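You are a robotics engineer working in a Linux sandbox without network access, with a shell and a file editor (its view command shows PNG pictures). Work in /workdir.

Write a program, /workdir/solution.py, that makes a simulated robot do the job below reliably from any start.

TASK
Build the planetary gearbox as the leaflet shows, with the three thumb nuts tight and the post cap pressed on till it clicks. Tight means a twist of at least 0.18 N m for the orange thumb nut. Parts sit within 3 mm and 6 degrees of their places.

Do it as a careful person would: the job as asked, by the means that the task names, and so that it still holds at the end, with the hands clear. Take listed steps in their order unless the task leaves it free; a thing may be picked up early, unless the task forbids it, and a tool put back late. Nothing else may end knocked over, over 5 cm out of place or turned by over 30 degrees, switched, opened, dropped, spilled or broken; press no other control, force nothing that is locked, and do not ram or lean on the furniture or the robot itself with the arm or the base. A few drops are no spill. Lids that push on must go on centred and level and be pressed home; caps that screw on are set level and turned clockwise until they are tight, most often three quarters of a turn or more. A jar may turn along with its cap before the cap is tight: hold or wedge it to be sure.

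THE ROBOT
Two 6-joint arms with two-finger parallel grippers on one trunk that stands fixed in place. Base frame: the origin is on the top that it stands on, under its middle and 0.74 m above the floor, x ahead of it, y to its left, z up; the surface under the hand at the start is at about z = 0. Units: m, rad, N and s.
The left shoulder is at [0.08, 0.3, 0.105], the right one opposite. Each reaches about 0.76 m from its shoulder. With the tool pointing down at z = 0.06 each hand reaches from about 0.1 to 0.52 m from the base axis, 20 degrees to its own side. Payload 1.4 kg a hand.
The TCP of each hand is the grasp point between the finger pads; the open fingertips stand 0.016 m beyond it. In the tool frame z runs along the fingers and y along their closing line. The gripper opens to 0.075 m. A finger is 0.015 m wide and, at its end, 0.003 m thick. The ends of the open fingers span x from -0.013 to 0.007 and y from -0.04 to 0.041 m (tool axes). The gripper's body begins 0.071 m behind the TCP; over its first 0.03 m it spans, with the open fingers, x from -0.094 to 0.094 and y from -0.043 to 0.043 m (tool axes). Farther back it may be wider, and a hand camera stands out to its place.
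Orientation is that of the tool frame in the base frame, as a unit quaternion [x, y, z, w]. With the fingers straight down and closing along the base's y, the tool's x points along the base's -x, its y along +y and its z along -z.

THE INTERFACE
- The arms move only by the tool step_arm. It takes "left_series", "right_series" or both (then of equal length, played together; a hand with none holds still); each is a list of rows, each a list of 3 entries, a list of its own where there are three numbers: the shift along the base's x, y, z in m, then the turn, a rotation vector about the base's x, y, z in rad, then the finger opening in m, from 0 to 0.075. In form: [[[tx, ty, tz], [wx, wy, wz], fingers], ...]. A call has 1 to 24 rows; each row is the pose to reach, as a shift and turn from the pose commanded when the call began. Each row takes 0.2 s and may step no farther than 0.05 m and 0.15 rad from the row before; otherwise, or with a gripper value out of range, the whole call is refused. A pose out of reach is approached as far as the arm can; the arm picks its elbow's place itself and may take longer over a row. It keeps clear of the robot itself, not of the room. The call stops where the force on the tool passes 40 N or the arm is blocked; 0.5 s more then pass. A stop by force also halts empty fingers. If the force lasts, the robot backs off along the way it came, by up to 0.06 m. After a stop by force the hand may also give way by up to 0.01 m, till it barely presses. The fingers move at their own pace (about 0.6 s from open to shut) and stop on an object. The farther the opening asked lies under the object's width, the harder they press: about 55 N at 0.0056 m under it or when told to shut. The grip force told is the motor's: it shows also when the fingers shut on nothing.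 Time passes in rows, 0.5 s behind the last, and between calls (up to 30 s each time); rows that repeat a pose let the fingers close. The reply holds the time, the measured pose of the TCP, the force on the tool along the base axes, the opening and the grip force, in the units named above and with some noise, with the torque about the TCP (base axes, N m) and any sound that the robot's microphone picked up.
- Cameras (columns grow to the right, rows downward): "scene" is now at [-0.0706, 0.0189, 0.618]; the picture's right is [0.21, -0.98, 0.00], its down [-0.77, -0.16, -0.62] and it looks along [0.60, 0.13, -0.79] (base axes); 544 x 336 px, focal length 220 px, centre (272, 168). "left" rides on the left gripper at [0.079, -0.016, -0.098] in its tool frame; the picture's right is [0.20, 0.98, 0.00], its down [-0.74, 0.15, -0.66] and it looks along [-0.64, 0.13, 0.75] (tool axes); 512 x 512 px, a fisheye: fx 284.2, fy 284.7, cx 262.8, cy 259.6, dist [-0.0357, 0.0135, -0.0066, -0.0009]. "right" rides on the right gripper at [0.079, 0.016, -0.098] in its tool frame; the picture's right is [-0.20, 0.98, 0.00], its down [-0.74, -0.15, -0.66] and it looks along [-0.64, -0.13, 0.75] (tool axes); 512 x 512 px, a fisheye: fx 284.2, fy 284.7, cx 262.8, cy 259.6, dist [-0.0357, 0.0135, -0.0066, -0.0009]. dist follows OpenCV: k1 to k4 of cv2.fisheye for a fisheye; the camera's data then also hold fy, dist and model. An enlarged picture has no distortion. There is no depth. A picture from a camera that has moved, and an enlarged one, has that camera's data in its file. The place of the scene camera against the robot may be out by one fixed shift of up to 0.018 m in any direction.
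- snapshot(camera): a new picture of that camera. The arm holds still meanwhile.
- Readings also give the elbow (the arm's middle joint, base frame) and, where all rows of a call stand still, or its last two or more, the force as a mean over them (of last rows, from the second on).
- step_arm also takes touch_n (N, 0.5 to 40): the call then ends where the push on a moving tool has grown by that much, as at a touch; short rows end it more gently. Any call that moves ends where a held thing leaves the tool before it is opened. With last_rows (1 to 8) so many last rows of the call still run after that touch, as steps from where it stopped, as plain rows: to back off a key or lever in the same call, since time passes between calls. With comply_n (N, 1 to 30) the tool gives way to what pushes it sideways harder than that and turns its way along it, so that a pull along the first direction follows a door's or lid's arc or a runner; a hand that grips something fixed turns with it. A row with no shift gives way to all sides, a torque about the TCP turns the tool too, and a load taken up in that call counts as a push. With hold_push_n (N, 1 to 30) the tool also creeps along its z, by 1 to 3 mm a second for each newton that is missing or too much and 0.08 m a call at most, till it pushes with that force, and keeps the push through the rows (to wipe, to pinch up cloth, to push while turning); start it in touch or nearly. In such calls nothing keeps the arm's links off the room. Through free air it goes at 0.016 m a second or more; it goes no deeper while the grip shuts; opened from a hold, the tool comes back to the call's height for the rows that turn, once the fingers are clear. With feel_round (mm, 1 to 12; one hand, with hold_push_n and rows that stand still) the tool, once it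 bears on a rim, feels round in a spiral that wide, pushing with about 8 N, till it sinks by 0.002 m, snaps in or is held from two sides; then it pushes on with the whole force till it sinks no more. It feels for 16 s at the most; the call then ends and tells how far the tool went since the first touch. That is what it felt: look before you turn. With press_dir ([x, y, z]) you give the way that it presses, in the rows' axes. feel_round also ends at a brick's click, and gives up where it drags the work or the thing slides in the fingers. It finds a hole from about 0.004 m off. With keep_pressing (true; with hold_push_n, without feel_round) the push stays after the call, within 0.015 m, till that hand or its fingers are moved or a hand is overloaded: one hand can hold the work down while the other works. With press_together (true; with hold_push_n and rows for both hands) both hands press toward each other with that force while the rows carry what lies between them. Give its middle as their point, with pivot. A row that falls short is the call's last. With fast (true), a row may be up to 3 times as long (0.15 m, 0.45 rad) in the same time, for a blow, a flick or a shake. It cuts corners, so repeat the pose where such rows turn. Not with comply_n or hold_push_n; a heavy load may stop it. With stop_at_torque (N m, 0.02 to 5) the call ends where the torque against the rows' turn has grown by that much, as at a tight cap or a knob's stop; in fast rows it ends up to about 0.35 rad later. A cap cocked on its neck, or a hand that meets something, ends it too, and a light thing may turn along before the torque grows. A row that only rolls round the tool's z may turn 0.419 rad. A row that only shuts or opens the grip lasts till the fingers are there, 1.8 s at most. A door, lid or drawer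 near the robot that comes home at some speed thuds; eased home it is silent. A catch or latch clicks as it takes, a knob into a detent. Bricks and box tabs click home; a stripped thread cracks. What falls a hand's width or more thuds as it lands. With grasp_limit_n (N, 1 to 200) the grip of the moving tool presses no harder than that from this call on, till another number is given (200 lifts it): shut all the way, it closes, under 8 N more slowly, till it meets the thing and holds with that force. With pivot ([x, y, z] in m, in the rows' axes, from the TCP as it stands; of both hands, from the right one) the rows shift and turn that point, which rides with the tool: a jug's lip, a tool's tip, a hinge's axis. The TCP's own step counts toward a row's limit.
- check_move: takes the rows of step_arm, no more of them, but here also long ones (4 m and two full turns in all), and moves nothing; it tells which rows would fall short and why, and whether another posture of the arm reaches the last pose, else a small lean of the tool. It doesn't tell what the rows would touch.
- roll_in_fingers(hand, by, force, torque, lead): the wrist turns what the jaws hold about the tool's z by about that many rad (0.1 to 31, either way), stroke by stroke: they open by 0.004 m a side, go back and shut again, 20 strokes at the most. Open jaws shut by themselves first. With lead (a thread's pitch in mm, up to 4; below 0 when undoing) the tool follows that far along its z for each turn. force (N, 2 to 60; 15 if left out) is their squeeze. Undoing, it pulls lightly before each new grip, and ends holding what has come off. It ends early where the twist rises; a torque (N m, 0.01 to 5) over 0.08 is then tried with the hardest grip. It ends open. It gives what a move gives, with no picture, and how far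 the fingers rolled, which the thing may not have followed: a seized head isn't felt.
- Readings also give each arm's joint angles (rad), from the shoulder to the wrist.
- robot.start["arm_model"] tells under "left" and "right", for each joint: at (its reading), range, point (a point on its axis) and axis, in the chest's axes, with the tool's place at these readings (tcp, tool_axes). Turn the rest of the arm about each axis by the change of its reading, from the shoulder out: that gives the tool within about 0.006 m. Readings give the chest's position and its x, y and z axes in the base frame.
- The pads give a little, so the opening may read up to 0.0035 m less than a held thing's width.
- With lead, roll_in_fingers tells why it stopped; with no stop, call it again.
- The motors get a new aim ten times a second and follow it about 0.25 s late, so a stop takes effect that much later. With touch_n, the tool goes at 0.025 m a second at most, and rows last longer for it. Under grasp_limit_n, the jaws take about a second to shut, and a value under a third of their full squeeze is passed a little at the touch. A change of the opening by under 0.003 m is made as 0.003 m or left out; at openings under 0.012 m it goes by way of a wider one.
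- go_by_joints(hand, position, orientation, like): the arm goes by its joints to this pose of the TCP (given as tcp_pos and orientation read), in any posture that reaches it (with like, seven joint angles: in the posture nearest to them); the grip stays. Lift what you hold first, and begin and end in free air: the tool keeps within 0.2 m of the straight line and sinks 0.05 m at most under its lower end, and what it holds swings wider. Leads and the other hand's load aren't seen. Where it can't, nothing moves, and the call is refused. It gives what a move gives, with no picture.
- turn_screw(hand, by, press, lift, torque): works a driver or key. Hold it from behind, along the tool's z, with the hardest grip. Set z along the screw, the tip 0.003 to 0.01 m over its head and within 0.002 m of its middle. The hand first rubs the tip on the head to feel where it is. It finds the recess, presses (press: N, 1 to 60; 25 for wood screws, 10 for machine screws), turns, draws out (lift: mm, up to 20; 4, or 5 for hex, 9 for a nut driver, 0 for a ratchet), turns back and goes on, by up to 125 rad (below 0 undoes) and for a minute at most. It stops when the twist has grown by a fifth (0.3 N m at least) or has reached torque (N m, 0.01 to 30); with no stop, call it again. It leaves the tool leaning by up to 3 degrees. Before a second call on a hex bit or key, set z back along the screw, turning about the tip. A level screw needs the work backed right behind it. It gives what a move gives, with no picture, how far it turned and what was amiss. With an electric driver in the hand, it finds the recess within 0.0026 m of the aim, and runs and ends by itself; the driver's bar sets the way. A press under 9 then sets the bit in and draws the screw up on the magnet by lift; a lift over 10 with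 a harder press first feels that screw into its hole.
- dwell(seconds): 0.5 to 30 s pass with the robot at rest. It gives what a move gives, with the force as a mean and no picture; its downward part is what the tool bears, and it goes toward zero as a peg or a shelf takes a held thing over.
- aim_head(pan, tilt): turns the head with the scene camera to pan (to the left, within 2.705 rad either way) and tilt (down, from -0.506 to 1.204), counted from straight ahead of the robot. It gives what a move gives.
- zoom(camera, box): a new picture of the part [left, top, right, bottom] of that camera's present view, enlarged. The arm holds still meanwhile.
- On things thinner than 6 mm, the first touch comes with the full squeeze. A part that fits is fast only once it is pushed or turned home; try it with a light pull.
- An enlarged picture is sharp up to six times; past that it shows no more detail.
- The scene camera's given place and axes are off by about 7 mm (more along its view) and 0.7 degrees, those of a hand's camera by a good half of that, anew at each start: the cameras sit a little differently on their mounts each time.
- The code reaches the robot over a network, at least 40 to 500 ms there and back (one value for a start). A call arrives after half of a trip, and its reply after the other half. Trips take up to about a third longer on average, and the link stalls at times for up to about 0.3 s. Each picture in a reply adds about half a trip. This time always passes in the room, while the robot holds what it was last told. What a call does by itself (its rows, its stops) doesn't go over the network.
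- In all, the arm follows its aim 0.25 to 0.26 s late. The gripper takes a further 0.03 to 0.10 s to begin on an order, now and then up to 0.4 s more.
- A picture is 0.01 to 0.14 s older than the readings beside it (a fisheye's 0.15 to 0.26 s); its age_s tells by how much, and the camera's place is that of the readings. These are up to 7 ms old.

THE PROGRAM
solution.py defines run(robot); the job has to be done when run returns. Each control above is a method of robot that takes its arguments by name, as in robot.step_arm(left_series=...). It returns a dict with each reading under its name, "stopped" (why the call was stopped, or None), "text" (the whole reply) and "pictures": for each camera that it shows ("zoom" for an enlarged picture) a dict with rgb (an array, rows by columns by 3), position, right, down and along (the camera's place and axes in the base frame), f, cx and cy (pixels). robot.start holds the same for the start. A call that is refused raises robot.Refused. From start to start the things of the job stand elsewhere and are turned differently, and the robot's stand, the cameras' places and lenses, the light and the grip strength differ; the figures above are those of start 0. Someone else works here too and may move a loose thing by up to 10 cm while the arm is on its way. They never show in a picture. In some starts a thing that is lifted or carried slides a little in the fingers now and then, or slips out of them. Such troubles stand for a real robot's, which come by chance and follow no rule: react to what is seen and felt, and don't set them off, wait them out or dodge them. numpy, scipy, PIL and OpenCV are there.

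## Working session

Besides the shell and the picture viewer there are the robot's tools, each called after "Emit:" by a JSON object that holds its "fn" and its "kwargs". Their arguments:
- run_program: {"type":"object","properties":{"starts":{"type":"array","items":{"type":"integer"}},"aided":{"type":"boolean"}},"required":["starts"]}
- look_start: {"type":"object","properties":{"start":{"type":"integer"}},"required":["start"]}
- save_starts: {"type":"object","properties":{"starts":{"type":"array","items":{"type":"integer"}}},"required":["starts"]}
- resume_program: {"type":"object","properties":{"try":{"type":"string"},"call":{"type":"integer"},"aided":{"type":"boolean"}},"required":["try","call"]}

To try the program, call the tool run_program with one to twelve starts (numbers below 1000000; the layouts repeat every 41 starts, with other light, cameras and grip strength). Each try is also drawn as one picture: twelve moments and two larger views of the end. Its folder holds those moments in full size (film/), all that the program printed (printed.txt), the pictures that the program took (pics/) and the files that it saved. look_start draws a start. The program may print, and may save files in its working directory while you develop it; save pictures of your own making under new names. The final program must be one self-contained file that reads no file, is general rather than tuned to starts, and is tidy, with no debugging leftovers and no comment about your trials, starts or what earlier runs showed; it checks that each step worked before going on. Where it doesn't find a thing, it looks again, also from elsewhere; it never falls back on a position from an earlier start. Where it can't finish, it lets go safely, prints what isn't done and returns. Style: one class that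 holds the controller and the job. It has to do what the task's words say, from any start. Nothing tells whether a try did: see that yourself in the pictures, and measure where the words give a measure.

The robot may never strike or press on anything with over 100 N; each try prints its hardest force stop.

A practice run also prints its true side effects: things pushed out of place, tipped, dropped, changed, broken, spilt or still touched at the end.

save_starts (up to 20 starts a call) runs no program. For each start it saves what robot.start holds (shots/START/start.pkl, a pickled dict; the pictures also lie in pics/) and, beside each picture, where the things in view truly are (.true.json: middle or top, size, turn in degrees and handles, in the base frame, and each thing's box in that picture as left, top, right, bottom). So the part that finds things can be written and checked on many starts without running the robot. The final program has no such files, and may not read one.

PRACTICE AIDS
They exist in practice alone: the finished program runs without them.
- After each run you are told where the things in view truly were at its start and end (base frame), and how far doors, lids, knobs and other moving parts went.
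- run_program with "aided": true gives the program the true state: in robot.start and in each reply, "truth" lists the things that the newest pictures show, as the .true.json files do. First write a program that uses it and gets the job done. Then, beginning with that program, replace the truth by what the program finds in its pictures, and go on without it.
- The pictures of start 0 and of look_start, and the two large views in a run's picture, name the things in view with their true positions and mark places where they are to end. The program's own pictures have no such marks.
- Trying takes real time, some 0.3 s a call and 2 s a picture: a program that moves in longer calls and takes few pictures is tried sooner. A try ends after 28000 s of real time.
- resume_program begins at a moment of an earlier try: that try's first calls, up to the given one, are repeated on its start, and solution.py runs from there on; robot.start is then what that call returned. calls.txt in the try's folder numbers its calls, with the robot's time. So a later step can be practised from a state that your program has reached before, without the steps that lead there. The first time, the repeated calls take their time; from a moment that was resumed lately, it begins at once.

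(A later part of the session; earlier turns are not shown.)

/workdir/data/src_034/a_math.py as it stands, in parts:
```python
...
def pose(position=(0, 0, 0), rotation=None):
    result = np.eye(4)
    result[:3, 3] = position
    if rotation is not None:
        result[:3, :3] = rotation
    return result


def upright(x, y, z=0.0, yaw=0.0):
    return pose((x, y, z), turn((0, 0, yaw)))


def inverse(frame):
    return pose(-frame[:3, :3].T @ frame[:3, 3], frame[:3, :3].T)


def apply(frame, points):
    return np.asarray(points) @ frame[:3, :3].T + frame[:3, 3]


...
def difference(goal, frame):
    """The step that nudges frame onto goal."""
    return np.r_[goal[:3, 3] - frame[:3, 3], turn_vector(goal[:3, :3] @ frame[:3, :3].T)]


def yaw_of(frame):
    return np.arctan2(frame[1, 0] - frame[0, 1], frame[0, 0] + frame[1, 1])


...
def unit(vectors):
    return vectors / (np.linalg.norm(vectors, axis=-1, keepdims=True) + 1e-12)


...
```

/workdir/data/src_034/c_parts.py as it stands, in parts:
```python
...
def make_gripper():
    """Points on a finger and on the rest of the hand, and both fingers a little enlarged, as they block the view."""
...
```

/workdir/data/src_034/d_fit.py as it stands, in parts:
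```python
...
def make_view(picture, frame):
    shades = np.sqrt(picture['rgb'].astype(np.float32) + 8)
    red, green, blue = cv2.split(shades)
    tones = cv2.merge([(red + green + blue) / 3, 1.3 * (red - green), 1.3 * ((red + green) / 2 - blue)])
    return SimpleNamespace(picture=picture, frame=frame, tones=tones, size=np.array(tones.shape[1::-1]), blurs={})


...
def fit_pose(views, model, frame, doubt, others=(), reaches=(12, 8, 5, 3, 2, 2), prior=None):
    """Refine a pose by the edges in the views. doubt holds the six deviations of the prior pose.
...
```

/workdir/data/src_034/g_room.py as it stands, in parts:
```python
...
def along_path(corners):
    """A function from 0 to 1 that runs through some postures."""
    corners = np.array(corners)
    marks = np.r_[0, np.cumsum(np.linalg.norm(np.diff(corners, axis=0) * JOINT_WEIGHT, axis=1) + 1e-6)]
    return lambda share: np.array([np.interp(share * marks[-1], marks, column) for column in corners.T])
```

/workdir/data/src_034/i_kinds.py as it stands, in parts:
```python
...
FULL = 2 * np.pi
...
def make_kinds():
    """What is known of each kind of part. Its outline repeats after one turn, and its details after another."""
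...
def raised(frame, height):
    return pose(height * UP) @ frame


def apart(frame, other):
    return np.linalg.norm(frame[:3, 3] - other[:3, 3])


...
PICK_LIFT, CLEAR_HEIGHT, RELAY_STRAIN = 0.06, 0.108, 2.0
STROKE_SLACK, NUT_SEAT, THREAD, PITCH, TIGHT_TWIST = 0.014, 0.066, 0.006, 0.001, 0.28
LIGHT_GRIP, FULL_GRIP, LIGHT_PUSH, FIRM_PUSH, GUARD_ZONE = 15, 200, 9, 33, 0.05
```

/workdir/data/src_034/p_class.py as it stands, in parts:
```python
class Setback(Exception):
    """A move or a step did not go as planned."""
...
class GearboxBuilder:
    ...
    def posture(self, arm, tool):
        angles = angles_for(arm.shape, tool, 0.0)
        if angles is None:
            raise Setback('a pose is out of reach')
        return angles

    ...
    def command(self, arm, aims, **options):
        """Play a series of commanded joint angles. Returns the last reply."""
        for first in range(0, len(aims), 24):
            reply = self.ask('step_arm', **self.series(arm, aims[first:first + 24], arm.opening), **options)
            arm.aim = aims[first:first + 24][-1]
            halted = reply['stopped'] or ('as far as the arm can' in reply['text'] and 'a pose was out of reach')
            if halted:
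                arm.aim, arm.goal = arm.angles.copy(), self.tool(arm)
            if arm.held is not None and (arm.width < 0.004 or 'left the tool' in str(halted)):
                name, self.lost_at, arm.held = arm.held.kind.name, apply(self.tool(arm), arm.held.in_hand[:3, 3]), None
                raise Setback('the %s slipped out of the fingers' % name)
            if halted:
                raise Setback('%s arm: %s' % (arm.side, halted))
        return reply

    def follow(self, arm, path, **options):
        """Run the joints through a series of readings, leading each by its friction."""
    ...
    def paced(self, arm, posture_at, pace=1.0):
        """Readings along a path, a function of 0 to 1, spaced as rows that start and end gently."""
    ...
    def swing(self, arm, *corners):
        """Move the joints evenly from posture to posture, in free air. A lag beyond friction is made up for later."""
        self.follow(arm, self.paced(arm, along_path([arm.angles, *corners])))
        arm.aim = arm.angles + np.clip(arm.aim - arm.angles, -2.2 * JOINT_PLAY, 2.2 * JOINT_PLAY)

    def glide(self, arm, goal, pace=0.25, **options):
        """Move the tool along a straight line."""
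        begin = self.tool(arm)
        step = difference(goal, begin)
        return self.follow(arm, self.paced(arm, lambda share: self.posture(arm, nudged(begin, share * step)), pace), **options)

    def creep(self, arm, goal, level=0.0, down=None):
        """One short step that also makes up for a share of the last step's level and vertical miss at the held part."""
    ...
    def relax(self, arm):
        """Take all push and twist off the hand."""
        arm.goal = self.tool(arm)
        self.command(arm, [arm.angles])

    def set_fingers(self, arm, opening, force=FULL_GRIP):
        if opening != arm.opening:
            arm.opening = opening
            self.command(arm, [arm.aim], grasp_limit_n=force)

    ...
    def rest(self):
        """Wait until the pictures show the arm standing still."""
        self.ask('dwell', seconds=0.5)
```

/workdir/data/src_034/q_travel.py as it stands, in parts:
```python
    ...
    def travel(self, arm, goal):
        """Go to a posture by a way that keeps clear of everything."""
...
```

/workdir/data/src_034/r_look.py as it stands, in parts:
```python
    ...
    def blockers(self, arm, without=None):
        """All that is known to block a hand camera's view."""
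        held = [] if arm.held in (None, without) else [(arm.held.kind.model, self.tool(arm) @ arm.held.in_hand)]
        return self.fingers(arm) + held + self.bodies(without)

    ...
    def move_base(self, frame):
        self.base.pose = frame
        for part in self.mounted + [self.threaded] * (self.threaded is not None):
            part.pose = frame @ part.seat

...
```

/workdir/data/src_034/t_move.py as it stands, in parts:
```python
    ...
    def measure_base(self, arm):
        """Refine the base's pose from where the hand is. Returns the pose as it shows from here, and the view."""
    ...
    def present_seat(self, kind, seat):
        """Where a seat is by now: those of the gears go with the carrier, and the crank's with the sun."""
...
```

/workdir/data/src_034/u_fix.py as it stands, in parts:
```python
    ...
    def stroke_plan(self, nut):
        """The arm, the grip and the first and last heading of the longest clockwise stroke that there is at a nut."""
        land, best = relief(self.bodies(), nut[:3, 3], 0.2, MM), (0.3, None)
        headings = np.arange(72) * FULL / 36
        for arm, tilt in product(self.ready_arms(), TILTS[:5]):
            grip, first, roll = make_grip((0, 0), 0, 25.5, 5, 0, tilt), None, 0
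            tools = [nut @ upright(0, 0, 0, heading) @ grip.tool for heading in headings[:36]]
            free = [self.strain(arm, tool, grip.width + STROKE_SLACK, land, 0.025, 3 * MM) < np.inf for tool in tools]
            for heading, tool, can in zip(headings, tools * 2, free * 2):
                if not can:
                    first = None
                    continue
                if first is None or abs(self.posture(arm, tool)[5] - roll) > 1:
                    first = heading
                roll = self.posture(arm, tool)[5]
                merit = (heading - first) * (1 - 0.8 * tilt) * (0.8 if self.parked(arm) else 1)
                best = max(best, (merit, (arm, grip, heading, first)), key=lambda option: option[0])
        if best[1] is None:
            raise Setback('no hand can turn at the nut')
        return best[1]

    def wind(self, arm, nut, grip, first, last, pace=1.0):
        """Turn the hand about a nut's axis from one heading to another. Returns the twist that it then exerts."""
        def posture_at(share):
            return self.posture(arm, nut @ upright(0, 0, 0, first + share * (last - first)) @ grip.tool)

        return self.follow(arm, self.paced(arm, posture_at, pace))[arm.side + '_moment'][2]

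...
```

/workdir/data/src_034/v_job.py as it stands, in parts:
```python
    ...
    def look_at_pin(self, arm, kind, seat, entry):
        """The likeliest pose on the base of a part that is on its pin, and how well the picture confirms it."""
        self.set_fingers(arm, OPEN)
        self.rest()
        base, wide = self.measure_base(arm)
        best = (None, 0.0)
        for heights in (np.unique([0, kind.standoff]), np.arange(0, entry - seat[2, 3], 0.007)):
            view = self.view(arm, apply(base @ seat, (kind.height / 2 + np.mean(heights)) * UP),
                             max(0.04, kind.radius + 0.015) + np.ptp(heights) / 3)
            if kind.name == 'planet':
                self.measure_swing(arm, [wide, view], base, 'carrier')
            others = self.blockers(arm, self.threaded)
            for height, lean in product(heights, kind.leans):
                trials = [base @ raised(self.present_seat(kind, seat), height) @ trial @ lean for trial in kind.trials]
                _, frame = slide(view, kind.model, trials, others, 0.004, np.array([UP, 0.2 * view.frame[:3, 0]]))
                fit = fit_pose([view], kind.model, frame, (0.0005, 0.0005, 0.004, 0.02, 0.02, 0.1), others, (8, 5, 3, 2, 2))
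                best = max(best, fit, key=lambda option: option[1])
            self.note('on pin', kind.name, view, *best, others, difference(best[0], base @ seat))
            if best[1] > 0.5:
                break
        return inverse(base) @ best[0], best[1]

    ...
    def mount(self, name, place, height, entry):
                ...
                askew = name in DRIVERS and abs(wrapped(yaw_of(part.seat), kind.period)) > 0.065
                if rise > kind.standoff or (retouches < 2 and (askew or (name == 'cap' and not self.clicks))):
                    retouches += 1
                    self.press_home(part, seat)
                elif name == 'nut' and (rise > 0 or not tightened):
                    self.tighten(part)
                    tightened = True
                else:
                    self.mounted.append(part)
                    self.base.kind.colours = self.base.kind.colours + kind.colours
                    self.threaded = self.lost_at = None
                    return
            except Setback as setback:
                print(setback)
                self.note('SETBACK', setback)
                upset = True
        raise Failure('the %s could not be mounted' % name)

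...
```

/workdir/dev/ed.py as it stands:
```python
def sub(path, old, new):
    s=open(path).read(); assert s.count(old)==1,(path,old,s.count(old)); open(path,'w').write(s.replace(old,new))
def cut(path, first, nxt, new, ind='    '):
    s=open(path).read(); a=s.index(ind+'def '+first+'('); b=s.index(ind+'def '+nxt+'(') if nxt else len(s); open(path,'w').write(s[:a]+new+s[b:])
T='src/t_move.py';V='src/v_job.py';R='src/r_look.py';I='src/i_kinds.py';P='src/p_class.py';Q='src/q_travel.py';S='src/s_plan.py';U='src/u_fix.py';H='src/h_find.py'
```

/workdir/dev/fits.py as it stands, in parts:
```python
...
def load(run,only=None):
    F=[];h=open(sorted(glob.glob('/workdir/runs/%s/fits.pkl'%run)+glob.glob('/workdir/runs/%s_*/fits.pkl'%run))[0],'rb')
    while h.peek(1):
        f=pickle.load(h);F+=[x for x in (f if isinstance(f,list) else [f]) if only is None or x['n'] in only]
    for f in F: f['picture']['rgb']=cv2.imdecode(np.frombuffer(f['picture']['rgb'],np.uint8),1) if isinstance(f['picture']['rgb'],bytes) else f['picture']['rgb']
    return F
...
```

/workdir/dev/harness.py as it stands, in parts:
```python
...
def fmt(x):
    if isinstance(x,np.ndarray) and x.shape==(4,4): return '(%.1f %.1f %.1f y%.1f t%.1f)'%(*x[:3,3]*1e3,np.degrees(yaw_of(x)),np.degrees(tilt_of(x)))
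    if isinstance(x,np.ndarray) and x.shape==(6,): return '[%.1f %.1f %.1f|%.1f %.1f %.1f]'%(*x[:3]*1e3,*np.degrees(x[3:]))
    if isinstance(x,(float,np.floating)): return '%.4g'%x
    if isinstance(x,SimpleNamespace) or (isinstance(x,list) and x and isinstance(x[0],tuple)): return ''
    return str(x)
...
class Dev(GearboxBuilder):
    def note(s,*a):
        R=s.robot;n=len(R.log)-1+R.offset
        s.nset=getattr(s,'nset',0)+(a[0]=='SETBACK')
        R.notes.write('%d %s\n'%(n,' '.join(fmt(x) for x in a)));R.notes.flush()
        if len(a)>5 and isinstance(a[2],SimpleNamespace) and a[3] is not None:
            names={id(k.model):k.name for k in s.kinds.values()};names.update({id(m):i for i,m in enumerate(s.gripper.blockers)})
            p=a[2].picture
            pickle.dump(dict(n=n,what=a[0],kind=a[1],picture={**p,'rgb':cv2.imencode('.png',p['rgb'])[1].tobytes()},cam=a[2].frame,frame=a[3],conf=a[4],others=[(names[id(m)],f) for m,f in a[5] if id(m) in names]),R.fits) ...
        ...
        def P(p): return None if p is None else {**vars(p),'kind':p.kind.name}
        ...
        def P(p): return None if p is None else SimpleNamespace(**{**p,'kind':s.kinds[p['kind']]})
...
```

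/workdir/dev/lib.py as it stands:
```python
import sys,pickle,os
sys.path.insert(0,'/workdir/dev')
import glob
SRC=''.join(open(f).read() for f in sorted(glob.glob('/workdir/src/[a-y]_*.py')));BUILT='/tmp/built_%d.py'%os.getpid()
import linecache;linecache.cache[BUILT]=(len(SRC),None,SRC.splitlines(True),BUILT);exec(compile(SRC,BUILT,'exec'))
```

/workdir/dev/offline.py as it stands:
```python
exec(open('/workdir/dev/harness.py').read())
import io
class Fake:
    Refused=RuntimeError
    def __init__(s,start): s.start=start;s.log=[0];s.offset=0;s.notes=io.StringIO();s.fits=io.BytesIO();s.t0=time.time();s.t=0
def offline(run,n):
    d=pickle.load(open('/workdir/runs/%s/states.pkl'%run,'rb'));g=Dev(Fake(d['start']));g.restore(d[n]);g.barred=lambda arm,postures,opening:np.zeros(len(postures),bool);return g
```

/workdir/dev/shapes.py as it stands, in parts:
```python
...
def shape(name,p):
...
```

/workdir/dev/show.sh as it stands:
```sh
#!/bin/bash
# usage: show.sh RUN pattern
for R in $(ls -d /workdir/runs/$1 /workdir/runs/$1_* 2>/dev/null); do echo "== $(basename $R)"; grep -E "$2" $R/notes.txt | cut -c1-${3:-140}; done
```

```bash
cd /workdir; awk '$1>=1330 && $1<=1535' runs/034_start82/notes.txt | grep -E "stroke|turn|at nut|SETB|tight" | cut -c1-100; dev/show.sh 034 'SETBACK' | cut -c1-150
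```

```text
1340 stroke left 6.807 4.712 0.45
1347 at nut [-2.5 0.8 -3.9|0.7 0.7 -0.2]
1349 turn 0.06 [0.8 1.2 -4.2|-0.2 -1.6 0.6]
1356 at nut [-0.5 0.5 -1.9|0.5 0.5 -0.3]
1358 turn 0.06 [1.0 1.9 -2.0|0.2 -1.9 0.9]
1365 at nut [-0.0 -0.2 -0.7|0.4 0.4 0.0]
1367 turn 0.06 [0.8 3.6 -4.1|0.7 -1.6 1.0]
1374 at nut [-2.1 1.8 -4.4|0.9 1.0 0.1]
1376 turn 0.06 [1.0 3.5 -4.0|0.8 -1.8 1.2]
1383 at nut [-1.2 1.1 -3.0|0.7 0.7 -0.1]
1385 turn 0.04 [0.7 3.5 -3.4|0.7 -1.9 1.1]
1392 at nut [0.1 0.6 -1.5|0.6 0.5 -0.0]
1394 turn 0.09 [0.7 1.9 -2.5|0.3 -1.8 0.7]
1401 at nut [-0.1 -0.5 -1.5|0.4 0.5 -0.2]
1403 turn 0.06 [0.6 2.1 -1.8|0.2 -2.1 1.0]
1410 at nut [-1.4 -0.2 -2.9|0.8 0.6 0.0]
1412 turn 0.05 [0.6 3.2 -3.5|0.8 -1.7 0.9]
1419 at nut [-2.6 0.7 -2.8|0.7 1.0 0.0]
1421 turn 0.03 [0.3 3.5 -3.4|0.3 -1.8 1.2]
1428 at nut [-3.0 1.7 -5.3|1.0 1.2 0.1]
1430 turn 0.06 [0.3 3.6 -4.0|0.7 -1.4 1.2]
1437 at nut [-1.8 1.8 -4.2|1.0 0.8 0.1]
1439 turn 0.09 [0.9 3.8 -4.7|0.7 -1.9 1.1]
1446 at nut [0.3 -1.1 -0.5|0.4 0.3 0.0]
1448 turn 0.09 [0.2 3.9 -3.4|0.7 -1.8 1.3]
1455 at nut [-1.2 0.7 -3.3|0.7 0.7 -0.1]
1457 turn 0.08 [0.4 3.5 -4.3|0.3 -1.7 1.2]
1464 at nut [-3.6 1.1 -5.1|1.1 1.1 -0.2]
1466 turn 0.07 [0.7 3.5 -4.3|0.7 -1.2 1.0]
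1473 at nut [0.2 -0.2 -1.1|0.3 0.4 -0.2]
1475 turn 0.02 [0.9 3.1 -3.8|0.7 -1.7 0.9]
1482 at nut [-2.4 1.5 -3.5|0.8 0.8 -0.1]
1484 turn 0.07 [0.3 3.7 -4.2|0.7 -1.6 1.2]
1491 at nut [-2.7 1.1 -4.6|0.8 1.0 -0.1]
1493 turn 0.02 [0.3 2.3 -3.3|0.3 -1.5 0.9]
1500 at nut [-2.7 1.0 -4.4|0.7 1.0 -0.1]
1502 turn 0.09 [0.7 2.7 -3.5|0.2 -1.7 1.1]
1509 at nut [-2.2 1.7 -5.0|0.9 1.0 -0.0]
1511 turn 0.07 [2.4 -5.0 -2.3|-1.7 -2.0 -0.3]
1518 at nut [-2.1 0.5 -4.0|1.0 0.8 -0.0]
1520 tight 0.25 0.34 [-1.4 1.1 -4.3|0.3 0.2 1.2]
1521 tight 0.25 0.34 [-1.4 1.1 -4.3|0.1 -0.1 1.1]
1522 tight 0.39 0.34 [-1.8 0.6 -4.0|0.2 0.3 2.2]
1523 tight 0.4 0.34 [-1.7 0.8 -3.8|-0.0 0.2 2.3]
1526 SETBACK a pose is out of reach
1533 stroke left 6.807 4.712 0.45
== 034_start46
571 SETBACK the cover slipped out of the fingers
770 SETBACK left arm: stopped in row 1 (left hand): the held thing left the tool; the commanded pose is now the measured one
1418 SETBACK left arm: stopped in row 16 (left hand): the held thing left the tool; the commanded pose is now the measured one
1574 SETBACK no hand can take the cap to its place
1577 SETBACK no hand can take the cap to its place
1580 SETBACK no hand can take the cap to its place
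1582 SETBACK no hand can take the cap to its place
1584 SETBACK no hand can take the cap to its place
1586 SETBACK no hand can take the cap to its place
1588 SETBACK no hand can take the cap to its place
== 034_start82
1526 SETBACK a pose is out of reach
1557 SETBACK a pose is out of reach
1574 SETBACK left arm: stopped in row 15 (left hand): the held thing left the tool; the commanded pose is now the measured one
1744 SETBACK left arm: stopped in row 20 (left hand): the held thing left the tool; the commanded pose is now the measured one
1757 SETBACK the base is not where it was
1799 SETBACK left arm: stopped in row 15 (left hand): the held thing left the tool; the commanded pose is now the measured one
1933 SETBACK left arm: stopped in row 21 (left hand): the held thing left the tool; the commanded pose is now the measured one
== 034_start83
825 SETBACK a pose is out of reach
1873 SETBACK the crank is not where it was
== 034_start85
844 SETBACK the nut slipped out of the fingers
1314 SETBACK the nut is not where it was
== 034_start87
== 034_start88
172 SETBACK the bearing slipped out of the fingers
281 SETBACK there is no free way for the left arm
566 SETBACK the grip on the ring failed
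1746 SETBACK no hand can take the nut to its place
2153 SETBACK no hand can take the nut to its place
2713 SETBACK no hand can take the nut to its place
3346 SETBACK no hand can take the nut to its place
3824 SETBACK no hand can take the nut to its place
4247 SETBACK no hand can take the nut to its place
4789 SETBACK no hand can take the nut to its place
== 034_start89
1502 SETBACK a pose is out of reach
1544 SETBACK a pose is out of reach
1562 SETBACK right arm: stopped in row 16 (right hand): the held thing left the tool; the commanded pose is now the measured one
1594 SETBACK a pose is out of reach
1735 SETBACK a pose is out of reach
1879 SETBACK a pose is out of reach
== 034_start97
211 SETBACK the bearing slipped out of the fingers
353 SETBACK the ring is not in the fingers as it was
374 SETBACK the ring is not where it was
```

```bash
cd /workdir; python - <<'E'
exec(open('dev/ed.py').read())
cut(U,'wind',None,'''    def wind(self, arm, nut, grip, first, last, pace=1.0, **options):
        """Turn the hand about a nut's axis from one heading to another. Returns the twist that it then exerts."""
        def posture_at(share):
            return self.posture(arm, nut @ upright(0, 0, 0, first + share * (last - first)) @ grip.tool)

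        return self.follow(arm, self.paced(arm, posture_at, pace), **options)[arm.side + '_moment'][2]

    def grip_nut(self, arm, part, grip, heading):
        """Look where the nut is by now, and shut the fingers on it. Returns its pose at its seat."""
        self.rest()
        base, _ = self.measure_base(arm)
        nut = upright(*apply(base, part.seat[:3, 3])[:2], NUT_SEAT)
        for _ in range(4):
            self.creep(arm, nut @ upright(0, 0, 0, heading) @ grip.tool, 0.7)
            if apart(self.tool(arm), arm.goal) < 1.3 * MM:
                break
        self.note('at nut', difference(self.tool(arm), arm.goal))
        self.allow_for_sag(arm)
        self.set_fingers(arm, 0.0)
        if abs(arm.width - grip.width) > 0.005:
            raise Setback('the nut is not on its stud')
        return nut

    def end_stroke(self, arm, nut, grip, first):
        """Let go of a nut and turn the hand back to its first heading. Returns how far that was."""
        turned = (first - yaw_of(inverse(nut) @ self.tool(arm) @ inverse(grip.tool)) + 0.5) % FULL - 0.5
        self.relax(arm)
        self.set_fingers(arm, grip.width + STROKE_SLACK)
        self.wind(arm, nut, grip, first - turned, first)
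        return turned

    def tighten(self, part):
        """Run a nut down its thread stroke by stroke until the twist rises, then pull it tight."""
        nut = upright(*part.pose[:2, 3], NUT_SEAT)
        arm, grip, first, last = self.stroke_plan(nut)
        self.note('stroke', arm.side, first, last, grip.cost)
        tool = nut @ upright(0, 0, 0, first) @ grip.tool
        self.travel(arm, self.posture(arm, raised(tool, NUT_LIFT)))
        self.set_fingers(arm, grip.width + STROKE_SLACK)
        self.glide(arm, tool)
        turned, twists = 0, [0.05, 0.05]
        while turned < 1.6 * FULL * THREAD / PITCH:
            nut = self.grip_nut(arm, part, grip, first)
            twists.append(self.wind(arm, nut, grip, first, last, stop_at_torque=SEAT_TWIST))
            self.note('turn', twists[-1], difference(self.tool(arm), arm.goal))
            stroke, friction = self.end_stroke(arm, nut, grip, first), np.clip(np.median(twists), 0.02, 0.1)
            self.note('stroke was', stroke)
            turned += max(stroke, 1.0)
            if stroke < first - last - 0.1 or twists[-1] > friction + 0.1:
                if self.pull_tight(arm, part, grip, first, max(last, first - 0.9), friction + TIGHT_TWIST):
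                    return self.glide(arm, raised(tool, NUT_LIFT))
        raise Setback('the nut does not get tight')

    def pull_tight(self, arm, part, grip, first, last, twist):
        """Turn a nut on in small steps. Tells whether the twist was reached and held."""
        nut, reached = self.grip_nut(arm, part, grip, first), 0
        for heading in np.arange(first, last + 0.07, -0.07):
            felt = self.wind(arm, nut, grip, heading, heading - 0.07, 0.3)
            self.note('tight', felt, twist, difference(self.tool(arm), arm.goal))
            reached += felt > twist
            if reached == 2:
                break
        self.end_stroke(arm, nut, grip, first)
        return reached == 2
''')
sub(U,"land, 0.025, 3 * MM)","land, NUT_LIFT, 3 * MM)")
sub(P,"STROKE_SLACK, NUT_SEAT, THREAD, PITCH, TIGHT_TWIST = 0.014, 0.066, 0.006, 0.001, 0.28\nLIGHT_GRIP, FULL_GRIP, LIGHT_PUSH, FIRM_PUSH, GUARD_ZONE = 15, 200, 9, 33, 0.05",
 "STROKE_SLACK, NUT_SEAT, NUT_LIFT, THREAD, PITCH = 0.014, 0.066, 0.025, 0.006, 0.001\nSEAT_TWIST, TIGHT_TWIST, LIGHT_PUSH, FIRM_PUSH, GUARD_ZONE = 0.2, 0.28, 9, 33, 0.05")
sub(P,"""            if halted:
                raise Setback('%s arm: %s' % (arm.side, halted))
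""","""            if halted and 'the torque grew' in halted:
                break
            if halted:
                raise Setback('%s arm: %s' % (arm.side, halted))
""")
sub(P,"""        \"\"\"Move the joints evenly from posture to posture, in free air. A lag beyond friction is made up for later.\"\"\"
        self.follow(arm, self.paced(arm, along_path([arm.angles, *corners])))
        arm.aim""","""        \"\"\"Move the joints evenly from posture to posture, in free air.\"\"\"
        self.follow(arm, self.paced(arm, along_path([arm.angles, *corners])))
        self.allow_for_sag(arm)

    def allow_for_sag(self, arm):
        \"\"\"In free air, a lag beyond friction is the arm's sag; later commands carry it along.\"\"\"
        arm.aim""")
sub(P,"""    def set_fingers(self, arm, opening, force=FULL_GRIP):
        if opening != arm.opening:
            arm.opening = opening
            self.command(arm, [arm.aim], grasp_limit_n=force)""","""    def set_fingers(self, arm, opening):
        if opening != arm.opening:
            arm.opening = opening
            self.command(arm, [arm.aim])""")
E
grep -n "GRIP\b" src/*.py
```

```text
src/i_kinds.py:93:LIGHT_GRIP, FULL_GRIP, LIGHT_PUSH, FIRM_PUSH, GUARD_ZONE = 15, 200, 9, 33, 0.05
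src/p_class.py:134:    def set_fingers(self, arm, opening, force=FULL_GRIP):Traceback (most recent call last):
  File "<stdin>", line 68, in <module>
  File "<string>", line 2, in sub
AssertionError: ('src/p_class.py', 'STROKE_SLACK, NUT_SEAT, THREAD, PITCH, TIGHT_TWIST = 0.014, 0.066, 0.006, 0.001, 0.28\nLIGHT_GRIP, FULL_GRIP, LIGHT_PUSH, FIRM_PUSH, GUARD_ZONE = 15, 200, 9, 33, 0.05', 0)
```

```bash
cd /workdir; python - <<'E'
exec(open('dev/ed.py').read())
sub(I,"STROKE_SLACK, NUT_SEAT, THREAD, PITCH, TIGHT_TWIST = 0.014, 0.066, 0.006, 0.001, 0.28\nLIGHT_GRIP, FULL_GRIP, LIGHT_PUSH, FIRM_PUSH, GUARD_ZONE = 15, 200, 9, 33, 0.05",
 "STROKE_SLACK, NUT_SEAT, NUT_LIFT, THREAD, PITCH = 0.014, 0.066, 0.025, 0.006, 0.001\nSEAT_TWIST, TIGHT_TWIST, LIGHT_PUSH, FIRM_PUSH, GUARD_ZONE = 0.2, 0.28, 9, 33, 0.05")
sub(P,"""            if halted:
                raise Setback('%s arm: %s' % (arm.side, halted))
""","""            if halted and 'the torque grew' in halted:
                break
            if halted:
                raise Setback('%s arm: %s' % (arm.side, halted))
""")
sub(P,"""        \"\"\"Move the joints evenly from posture to posture, in free air. A lag beyond friction is made up for later.\"\"\"
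        self.follow(arm, self.paced(arm, along_path([arm.angles, *corners])))
        arm.aim""","""        \"\"\"Move the joints evenly from posture to posture, in free air.\"\"\"
        self.follow(arm, self.paced(arm, along_path([arm.angles, *corners])))
        self.allow_for_sag(arm)

    def allow_for_sag(self, arm):
        \"\"\"In free air, a lag beyond friction is the arm's sag; later commands carry it along.\"\"\"
        arm.aim""")
sub(P,"""    def set_fingers(self, arm, opening, force=FULL_GRIP):
        if opening != arm.opening:
            arm.opening = opening
            self.command(arm, [arm.aim], grasp_limit_n=force)""","""    def set_fingers(self, arm, opening):
        if opening != arm.opening:
            arm.opening = opening
            self.command(arm, [arm.aim])""")
E
python dev/fits.py 034_start46 1573 1 2; cp /tmp/m.png /tmp/m1.png; python dev/fits.py 034_start83 1946,1951,1956 3 1; dev/show.sh 034 'on pin crank|on pin cap|plan cap'
```

```text
== 034_start46
1573 on pin crank  (302.7 196.8 72.4 y-97.8 t16.7) 0.453  [0.1 -0.2 4.8|16.6 -1.9 0.1]
1574 on pin crank  (302.8 196.8 72.5 y-97.9 t16.7) 0.5016  [0.1 -0.2 4.8|16.6 -2.0 0.0]
1574 plan cap left inf (302.6 197.0 79.0 y-97.9 t0.0)
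1577 plan cap left inf (302.6 197.0 79.0 y-97.9 t0.0)
1580 plan cap left inf (302.6 197.0 79.0 y-97.9 t0.0)
1582 plan cap left inf (302.6 197.0 79.0 y-97.9 t0.0)
1584 plan cap left inf (302.6 197.0 79.0 y-97.9 t0.0)
1586 plan cap left inf (302.6 197.0 79.0 y-97.9 t0.0)
1588 plan cap left inf (302.6 197.0 79.0 y-97.9 t0.0)
== 034_start82
== 034_start83
1946 on pin crank  (261.5 34.1 72.0 y167.3 t17.0) 0.4202  [-0.6 -0.3 4.5|-3.2 -16.7 -1.6]
1947 on pin crank  (261.5 34.1 71.9 y167.3 t17.0) 0.4209  [-0.6 -0.3 4.4|-3.2 -16.7 -1.6]
1951 on pin crank  (262.5 34.3 71.1 y167.3 t11.4) 0.4935  [0.0 0.1 3.6|-1.8 -11.3 -1.6]
1952 on pin crank  (262.5 34.3 71.0 y167.3 t11.4) 0.4981  [0.0 0.1 3.6|-1.8 -11.2 -1.6]
1956 on pin crank  (261.7 33.3 71.4 y168.7 t11.3) 0.3681  [0.2 -0.6 3.8|-1.9 -11.2 -0.0]
1957 on pin crank  (261.7 33.4 71.5 y168.9 t11.3) 0.4005  [0.1 -0.6 3.8|-1.8 -11.1 0.2]
1970 plan cap left 1.16 (261.6 34.0 79.0 y18.7 t0.0)
2011 on pin cap  (261.6 34.2 79.3 y168.2 t0.2) 0.7031  [-0.0 -0.0 0.2|0.1 -0.2 -0.5]
== 034_start85
== 034_start87
1354 on pin crank  (301.7 197.1 71.9 y-97.9 t11.3) 0.5172  [0.5 -0.2 4.2|11.2 -1.2 0.4]
1354 plan cap left 1.04 (301.2 197.4 79.0 y6.7 t0.0)
1401 on pin cap  (300.7 197.3 78.9 y-98.3 t0.3) 0.6202  [0.2 -0.1 -0.1|0.3 0.0 0.2]
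== 034_start88
== 034_start89
== 034_start97
1396 on pin crank  (320.9 185.3 70.8 y-86.2 t10.4) 0.7959  [0.2 0.2 2.7|10.2 2.0 0.8]
1396 plan cap left 0.6778 (320.7 185.1 79.0 y48.0 t0.0)
1438 on pin cap  (320.1 185.4 79.4 y-87.6 t0.0) 0.6288  [0.0 0.1 0.5|0.0 -0.0 -0.7]
```

View /tmp/m.png

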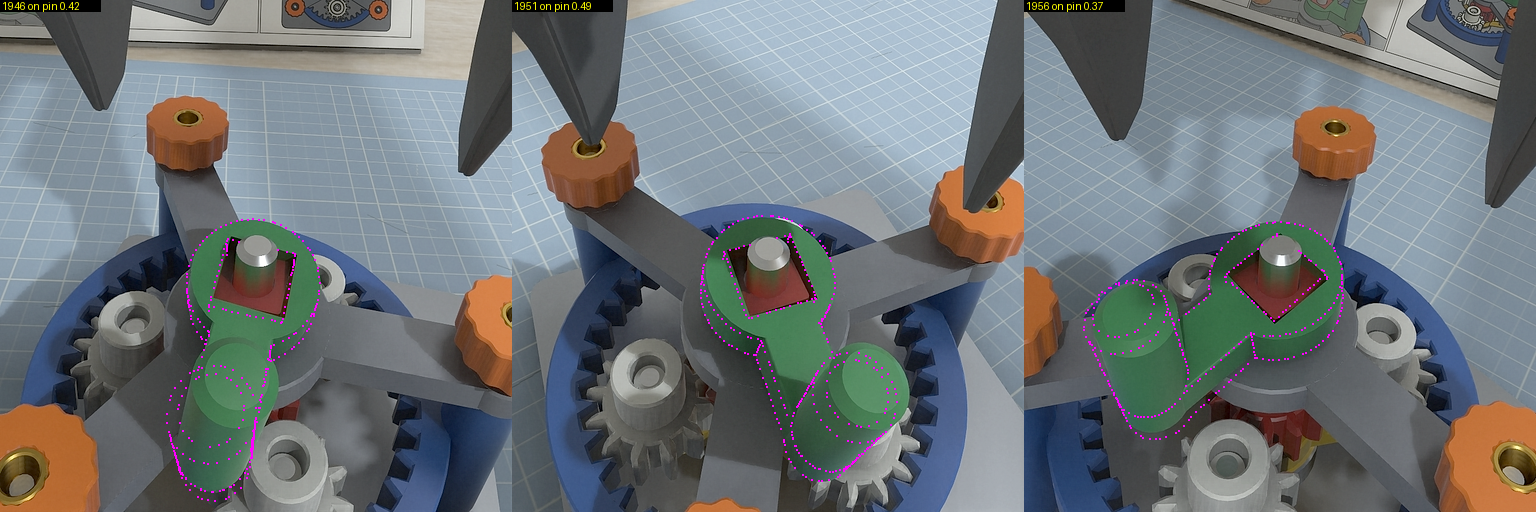

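```bash
cd /workdir; python - <<'E'
import pickle
for run,n in (('034_start46',1574),('034_start83',1946),('034_start83',1951),('034_start83',1956),('034_start87',1354),('034_start97',1396)):
    L=pickle.load(open('runs/%s/log.pkl'%run,'rb'))
    for t in L[n][2].get('truth') or []:
        if 'crank' in t['name'] or 'base' in t['name'] : print(run,n,t['name'],t['centre'],t['yaw'],t['tilt'],t.get('foot_top_z'))
E
```

```text
034_start46 1574 gearbox base [0.311, 0.195, 0.045] -98.0 0 [0.0, 0.089]
034_start46 1574 hand crank [0.301, 0.18, 0.086] -98.0 11 [0.062, 0.11]
034_start83 1946 gearbox base [0.265, 0.024, 0.045] 169.0 0 [0.0, 0.089]
034_start83 1946 hand crank [0.251, 0.034, 0.086] 167.0 12 [0.062, 0.11]
034_start83 1951 gearbox base [0.265, 0.024, 0.045] 169.0 0 [0.0, 0.089]
034_start83 1951 hand crank [0.251, 0.034, 0.086] 167.0 12 [0.062, 0.11]
034_start83 1956 gearbox base [0.265, 0.024, 0.045] 169.0 0 [0.0, 0.089]
034_start83 1956 hand crank [0.251, 0.034, 0.086] 167.0 12 [0.062, 0.11]
034_start87 1354 gearbox base [0.309, 0.195, 0.045] -98.0 0 [0.0, 0.089]
034_start87 1354 hand crank [0.3, 0.181, 0.086] -98.0 11 [0.062, 0.109]
034_start97 1396 gearbox base [0.333, 0.185, 0.045] -87.0 0 [0.0, 0.089]
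034_start97 1396 hand crank [0.326, 0.168, 0.086] -87.0 10 [0.062, 0.109]
```

```bash
cd /workdir; cat dev/fits.py; cat > /tmp/t1.py <<'E'
exec(open('/workdir/dev/offline.py').read())
kinds=make_kinds();gr=make_gripper()
def load(run,ns):
    f=open('/workdir/runs/%s/fits.pkl'%run,'rb');out=[]
    while True:
        try: d=pickle.load(f)
        except EOFError: break
        if d['n'] in ns and d['what']=='on pin': out.append(d)
    return out
for run,ns in (('034_start46',[1573,1574]),('034_start83',[1946,1951,1956]),('034_start87',[1354]),('034_start97',[1396])):
    for d in load(run,ns):
        p=dict(d['picture']);p['rgb']=cv2.imdecode(np.frombuffer(p['rgb'],np.uint8),1)
        v=make_view(p,d['cam']);others=[(kinds[k].model if k in kinds else gr.blockers[k],f) for k,f in d['others']]
        m=kinds['crank'].model
        s='%s %d %s %.2f'%(run,d['n'],fmt(d['frame']),d['conf'])
        for doubt,re_ in (((0.0015,0.0015,0.004,0.1,0.1,0.1),(8,5,3,2,2)),((0.0015,0.0015,0.004,0.1,0.1,0.1),(16,12,8,5,3,2,2))):
            f,c=fit_pose([v],m,d['frame'],doubt,others,re_);s+=' | %s %.2f'%(fmt(f),c)
        print(s)
E
python /tmp/t1.py
```

```text
exec(open('/workdir/dev/lib.py').read())
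from mont import monta
def load(run,only=None):
    F=[];h=open(sorted(glob.glob('/workdir/runs/%s/fits.pkl'%run)+glob.glob('/workdir/runs/%s_*/fits.pkl'%run))[0],'rb')
    while h.peek(1):
        f=pickle.load(h);F+=[x for x in (f if isinstance(f,list) else [f]) if only is None or x['n'] in only]
    for f in F: f['picture']['rgb']=cv2.imdecode(np.frombuffer(f['picture']['rgb'],np.uint8),1) if isinstance(f['picture']['rgb'],bytes) else f['picture']['rgb']
    return F
K=make_kinds();G=make_gripper()
def others_of(f): return [(G.blockers[n] if isinstance(n,int) else K[n].model,p) for n,p in f['others']]
def draw(f,frame=None,im=None,col=(255,0,255)):
    v=make_view(f['picture'],f['cam']);m=K[f['kind']].model;frame=f['frame'] if frame is None else frame
    im=np.uint8(255*(f['picture']['rgb']/255.)**0.75) if im is None else im
    idx,_=visible_edges(v,m,frame,others_of(f),350)
    for x,y in np.rint(pixels_of(v,apply(frame,m.points[idx]))).astype(int): im[y:y+2,x:x+2]=col
    return im
if __name__=='__main__':
    F=load(sys.argv[1],list(map(int,sys.argv[2].split(','))));ims=[];lab=[]
    for n in map(int,sys.argv[2].split(',')):
        fs=[f for f in F if f['n']==n];im=None
        for f,c in zip(fs,[(255,0,255),(0,255,0),(255,255,0)]): im=draw(f,im=im,col=c)
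        ims.append(im[::-1,::-1]);lab.append('%d '%n+' '.join('%s %.2f'%(f['what'],f['conf']) for f in fs))
    monta(ims,cols=int(sys.argv[3]) if len(sys.argv)>3 else 3,labels=lab,scale=float(sys.argv[4]) if len(sys.argv)>4 else 1)
034_start46 1573 (302.7 196.8 72.4 y-97.8 t16.7) 0.45 | (302.7 197.1 71.9 y-98.0 t16.4) 0.47 | (302.6 197.2 71.8 y-97.9 t15.7) 0.47
034_start46 1574 (302.8 196.8 72.5 y-97.9 t16.7) 0.50 | (302.7 197.2 71.9 y-98.0 t16.5) 0.47 | (302.7 197.3 71.8 y-98.0 t16.2) 0.48
034_start83 1946 (261.5 34.1 72.0 y167.3 t17.0) 0.42 | (261.4 34.0 71.9 y167.0 t16.4) 0.43 | (261.6 34.4 71.8 y167.2 t17.1) 0.46
034_start83 1951 (262.5 34.3 71.1 y167.3 t11.4) 0.49 | (262.7 34.6 70.5 y167.8 t11.4) 0.68 | (262.6 34.8 70.7 y167.9 t11.5) 0.79
034_start83 1956 (261.7 33.3 71.4 y168.7 t11.3) 0.37 | (262.0 34.1 71.2 y167.5 t11.8) 0.76 | (262.0 34.1 71.2 y167.5 t11.8) 0.76
034_start87 1354 (301.7 197.1 71.9 y-97.9 t11.3) 0.52 | (301.6 198.0 71.0 y-97.8 t11.7) 0.68 | (301.6 198.0 71.0 y-97.8 t11.8) 0.67
034_start97 1396 (320.9 185.3 70.8 y-86.2 t10.4) 0.80 | (320.6 185.7 71.4 y-86.2 t10.4) 0.83 | (320.6 185.7 71.4 y-86.2 t10.4) 0.83
```

```bash
cd /workdir; python - <<'E'
exec(open('dev/ed.py').read())
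sub(V,"""                fit = fit_pose([view], kind.model, frame, (0.0005, 0.0005, 0.004, 0.02, 0.02, 0.1), others, (8, 5, 3, 2, 2))
""","""                fit = fit_pose([view], kind.model, frame, doubt, others, (8, 5, 3, 2, 2))
""")
sub(V,"""        best = (None, 0.0)
        for heights""","""        best, play = (None, 0.0), 3 if kind.name == 'crank' else 1
        doubt = (0.0005 * play, 0.0005 * play, 0.004, 0.02 * play, 0.02 * play, 0.1)
        for heights""")
sub(V,"""                    self.mounted.append(part)
""","""                    part.seat = upright(*self.present_seat(kind, seat)[:3, 3], yaw_of(part.seat))
                    self.mounted.append(part)
                    self.move_base(self.base.pose)
""")
E
cat dev/drops.py; grep -l "slipped" runs/*/notes.txt runs/*/printed.txt 2>/dev/null; grep -h "slipped" runs/*/notes.txt | wc -l; python dev/drops.py 034 | cut -c1-220 | head -60
```

```text
import pickle,sys,glob,re,numpy as np
for d in sorted(sum([glob.glob('/workdir/runs/%s_*'%r) for r in sys.argv[1:]],[])):
    try: L=pickle.load(open(d+'/log.pkl','rb'))
    except Exception: continue
    for l in open(d+'/notes.txt'):
        m=re.match(r'(\d+) SETBACK the (\w+) (slipped|is not in the fingers)',l)
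        if not m: continue
        n,name=int(m[1]),m[2];print(d[14:],l.strip()[:70]);key={'planet':'planet gear','carrier':'carrier'}.get(name,name)
        for i in range(n-3,min(n+4,len(L))):
            fn,kw,r=L[i];side='left' if 'left_series' in kw else 'right' if 'right_series' in kw else None
            if not side: continue
            p=np.array(r[side+'_tcp_pos']);T=[t for t in r.get('truth') or [] if key in t['name']]
            t=min(T,key=lambda t:np.linalg.norm(t['centre'][:2]-p[:2])) if T else None
            print('   ',i,len(kw[side+'_series']),'t',r['t'],'tcp',p,'w',r[side+'_width'],t and (t['centre'],t['tilt'],t['foot_top_z']),str(r['stopped'])[:20],re.findall('heard:[^\n]*',r['text']))
runs/031_start85/notes.txt
runs/034_start46/notes.txt
runs/034_start85/notes.txt
runs/034_start88/notes.txt
runs/034_start97/notes.txt
runs/018_start46/printed.txt
runs/031_start85/printed.txt
runs/034_start46/printed.txt
runs/034_start85/printed.txt
runs/034_start88/printed.txt
runs/034_start97/printed.txt
5
034_start46 571 SETBACK the cover slipped out of the fingers
    568 2 t 529.9 tcp [ 0.3734 -0.0261  0.0243] w 0.0278 ([0.388, -0.064, 0.004], 0, [0.0, 0.008]) None []
    569 2 t 530.9 tcp [ 0.3714 -0.0241  0.0195] w 0.0278 ([0.388, -0.064, 0.004], 0, [0.0, 0.008]) None []
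    570 1 t 532.3 tcp [ 0.3711 -0.0246  0.0197] w 0.0148 ([0.388, -0.065, 0.004], 0, [0.0, 0.008]) None []
    571 10 t 534.0 tcp [ 0.3746 -0.0246  0.0457] w 0.0 ([0.389, -0.067, 0.004], 0, [0.0, 0.008]) stopped in row 6 (le []
    572 1 t 535.0 tcp [ 0.3747 -0.025   0.0461] w 0.0061 ([0.389, -0.067, 0.004], 0, [0.0, 0.008]) None []
    573 6 t 536.8 tcp [ 0.3759 -0.0248  0.0751] w 0.0061 ([0.389, -0.067, 0.004], 0, [0.0, 0.008]) None []
    574 1 t 538.5 tcp [ 0.3752 -0.0242  0.0757] w 0.0745 ([0.389, -0.067, 0.004], 0, [0.0, 0.008]) None []
034_start85 844 SETBACK the nut slipped out of the fingers
    841 2 t 887.0 tcp [0.2169 0.1103 0.0226] w 0.038 ([0.214, 0.101, 0.008], 0, [0.0, 0.016]) None []
    842 1 t 887.9 tcp [0.2172 0.1105 0.0226] w 0.0236 ([0.215, 0.101, 0.008], 0, [0.0, 0.016]) None []
    843 9 t 890.3 tcp [0.218  0.1113 0.0806] w 0.0236 ([0.215, 0.101, 0.065], 0, [0.057, 0.074]) None []
    844 22 t 893.6 tcp [0.2854 0.2608 0.1298] w 0.0 ([0.357, 0.328, 0.074], 0, [0.066, 0.082]) stopped in row 14 (l ['heard: thud']
    845 1 t 894.5 tcp [0.2854 0.2607 0.1298] w 0.0059 ([0.357, 0.328, 0.074], 0, [0.066, 0.082]) None []
    846 5 t 896.1 tcp [0.2851 0.2604 0.1383] w 0.0059 ([0.357, 0.328, 0.074], 0, [0.066, 0.082]) None []
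    847 1 t 897.2 tcp [0.2849 0.2608 0.1388] w 0.0751 ([0.357, 0.328, 0.074], 0, [0.066, 0.082]) None []
034_start88 172 SETBACK the bearing slipped out of the fingers
    169 2 t 147.2 tcp [0.1552 0.211  0.0181] w 0.0419 ([0.155, 0.215, 0.005], 0, [0.0, 0.009]) None []
    170 2 t 148.2 tcp [0.1544 0.2122 0.0163] w 0.0419 ([0.155, 0.215, 0.005], 0, [0.0, 0.009]) None []
    171 1 t 149.8 tcp [0.1543 0.212  0.0163] w 0.0286 ([0.155, 0.215, 0.005], 0, [0.0, 0.009]) None []
    172 10 t 152.4 tcp [0.1556 0.2122 0.0774] w 0.0 ([0.157, 0.214, 0.006], 0, [0.001, 0.011]) stopped in row 10 (l []
    173 1 t 153.8 tcp [0.1553 0.2121 0.0774] w 0.0061 ([0.157, 0.215, 0.005], 0, [0.0, 0.009]) None []
    174 5 t 155.5 tcp [0.1554 0.2127 0.0873] w 0.0061 ([0.157, 0.215, 0.005], 0, [0.0, 0.009]) None []
    175 1 t 156.7 tcp [0.1557 0.2121 0.0886] w 0.075 ([0.157, 0.215, 0.005], 0, [0.0, 0.009]) None []
034_start97 211 SETBACK the bearing slipped out of the fingers
    208 1 t 168.3 tcp [0.1435 0.1803 0.0203] w 0.0285 ([0.145, 0.185, 0.005], 0, [0.0, 0.009]) None []
    209 10 t 171.2 tcp [0.1466 0.1814 0.0784] w 0.0285 ([0.147, 0.186, 0.062], 1, [0.058, 0.067]) None []
    211 8 t 173.9 tcp [0.3068 0.1793 0.1253] w 0.0 ([0.247, 0.166, 0.005], 0, [0.0, 0.009]) stopped in row 7 (le ['heard: thud']
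    212 1 t 175.2 tcp [0.3068 0.1795 0.1255] w 0.0061 ([0.247, 0.166, 0.005], 0, [0.0, 0.009]) None []
    213 5 t 177.1 tcp [0.3062 0.1795 0.1349] w 0.0061 ([0.247, 0.166, 0.005], 0, [0.0, 0.009]) None []
    214 1 t 178.6 tcp [0.3059 0.1792 0.1351] w 0.0749 ([0.247, 0.166, 0.005], 0, [0.0, 0.009]) None []
034_start97 353 SETBACK the ring is not in the fingers as it was
    350 11 t 361.8 tcp [0.2945 0.2331 0.1552] w 0.0156 ([0.324, 0.184, 0.015], 0, [0.01, 0.019]) None []
    354 4 t 367.7 tcp [0.295  0.2329 0.1642] w 0.0156 ([0.324, 0.184, 0.015], 0, [0.01, 0.019]) None []
    356 13 t 372.6 tcp [0.4529 0.4074 0.1104] w 0.0156 ([0.429, 0.351, 0.065], 9, [0.027, 0.103]) None []
```

```bash
cd /workdir; cat > /tmp/t2.py <<'E'
exec(open('/workdir/dev/offline.py').read())
from scipy.spatial import ConvexHull
K=make_kinds()
for name in ('bearing','carrier','ring','planet','sun','nut','crank','cap'):
    m=K[name].model;com=np.argwhere(m.voxels)[:,::-1].mean(0)*m.cell+m.low
    h=ConvexHull(m.points);eq=np.unique(np.round(h.equations,3)[:,:3],axis=0);res={}
    # roll down from random directions
    rng=np.random.default_rng(0);P=m.points[h.vertices]-com
    for _ in range(600):
        d=unit(rng.normal(size=3))
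        for s in np.r_[[0.05]*80,[0.01]*40,[0.002]*20]:
            c=unit(d+s*rng.normal(size=(24,3)));c=np.r_[c,d[None]];d=c[np.argmin((c@P.T).max(1))]
        tilt=np.degrees(np.arccos(-d[2]));spin=np.degrees(np.arctan2(d[1],d[0]))
        per=np.degrees(K[name].period)
        key=(int(round(tilt/3)*3),int(round((spin%per)/5)*5) if per and 5<tilt<175 else 0);res.setdefault(key,[]).append((tilt,spin%per if per else 0))
    print(name,'com',com*1e3,[(np.round(np.mean(v,0),1).tolist(),round(len(v)/6)) for k,v in sorted(res.items()) if len(v)>5])
g=offline('034_start88',1407);print(np.round(g.arms['left'].shape.low,2).tolist(),np.round(g.arms['left'].shape.high,2).tolist())
E
python /tmp/t2.py
```

```text
bearing com [-0.   0.   4.5] [([0.0, 0.0], 39), ([90.0, 0.0], 20), ([180.0, 0.0], 42)]
carrier com [-0.1 -0.2  6.5] [([0.0, 63.6], 38), ([100.5, 90.0], 43), ([100.5, 90.0], 1), ([180.0, 70.6], 17)]
ring com [-0. -0. 24.] [([0.0, 49.8], 40), ([90.0, 15.1], 6), ([90.0, 20.6], 1), ([90.0, 39.4], 2), ([90.0, 44.9], 6), ([180.0, 49.3], 44)]
planet com [0.  0.  9.9] [([0.0, 13.2], 26), ([90.0, 15.0], 28), ([118.4, 14.9], 38), ([118.5, 15.0], 1), ([180.0, 15.1], 7)]
sun com [ 0.1  0.1 20.6] [([0.0, 50.8], 9), ([100.1, 0.1], 25), ([98.4, 29.9], 19), ([98.4, 60.0], 20), ([100.0, 89.7], 23), ([180.0, 48.8], 3)]
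nut com [-0.   0.  10.3] [([0.0, 0.0], 6), ([39.3, 0.0], 26), ([90.0, 0.0], 34), ([180.0, 0.0], 35)]
crank com [20.9  0.  11.2] [([0.0, 175.4], 20), ([90.0, 76.8], 36), ([90.0, 283.2], 36), ([149.6, 168.4], 2), ([149.9, 176.2], 3), ([149.9, 184.0], 2)]
cap com [0.  0.  7.4] [([0.0, 0.0], 20), ([90.0, 0.0], 51), ([180.0, 0.0], 28)]
[-3.02, -1.54, -0.21, -1.3, -1.54, -2.06] [2.58, 2.06, 2.81, 1.78, 1.54, 2.06]
```

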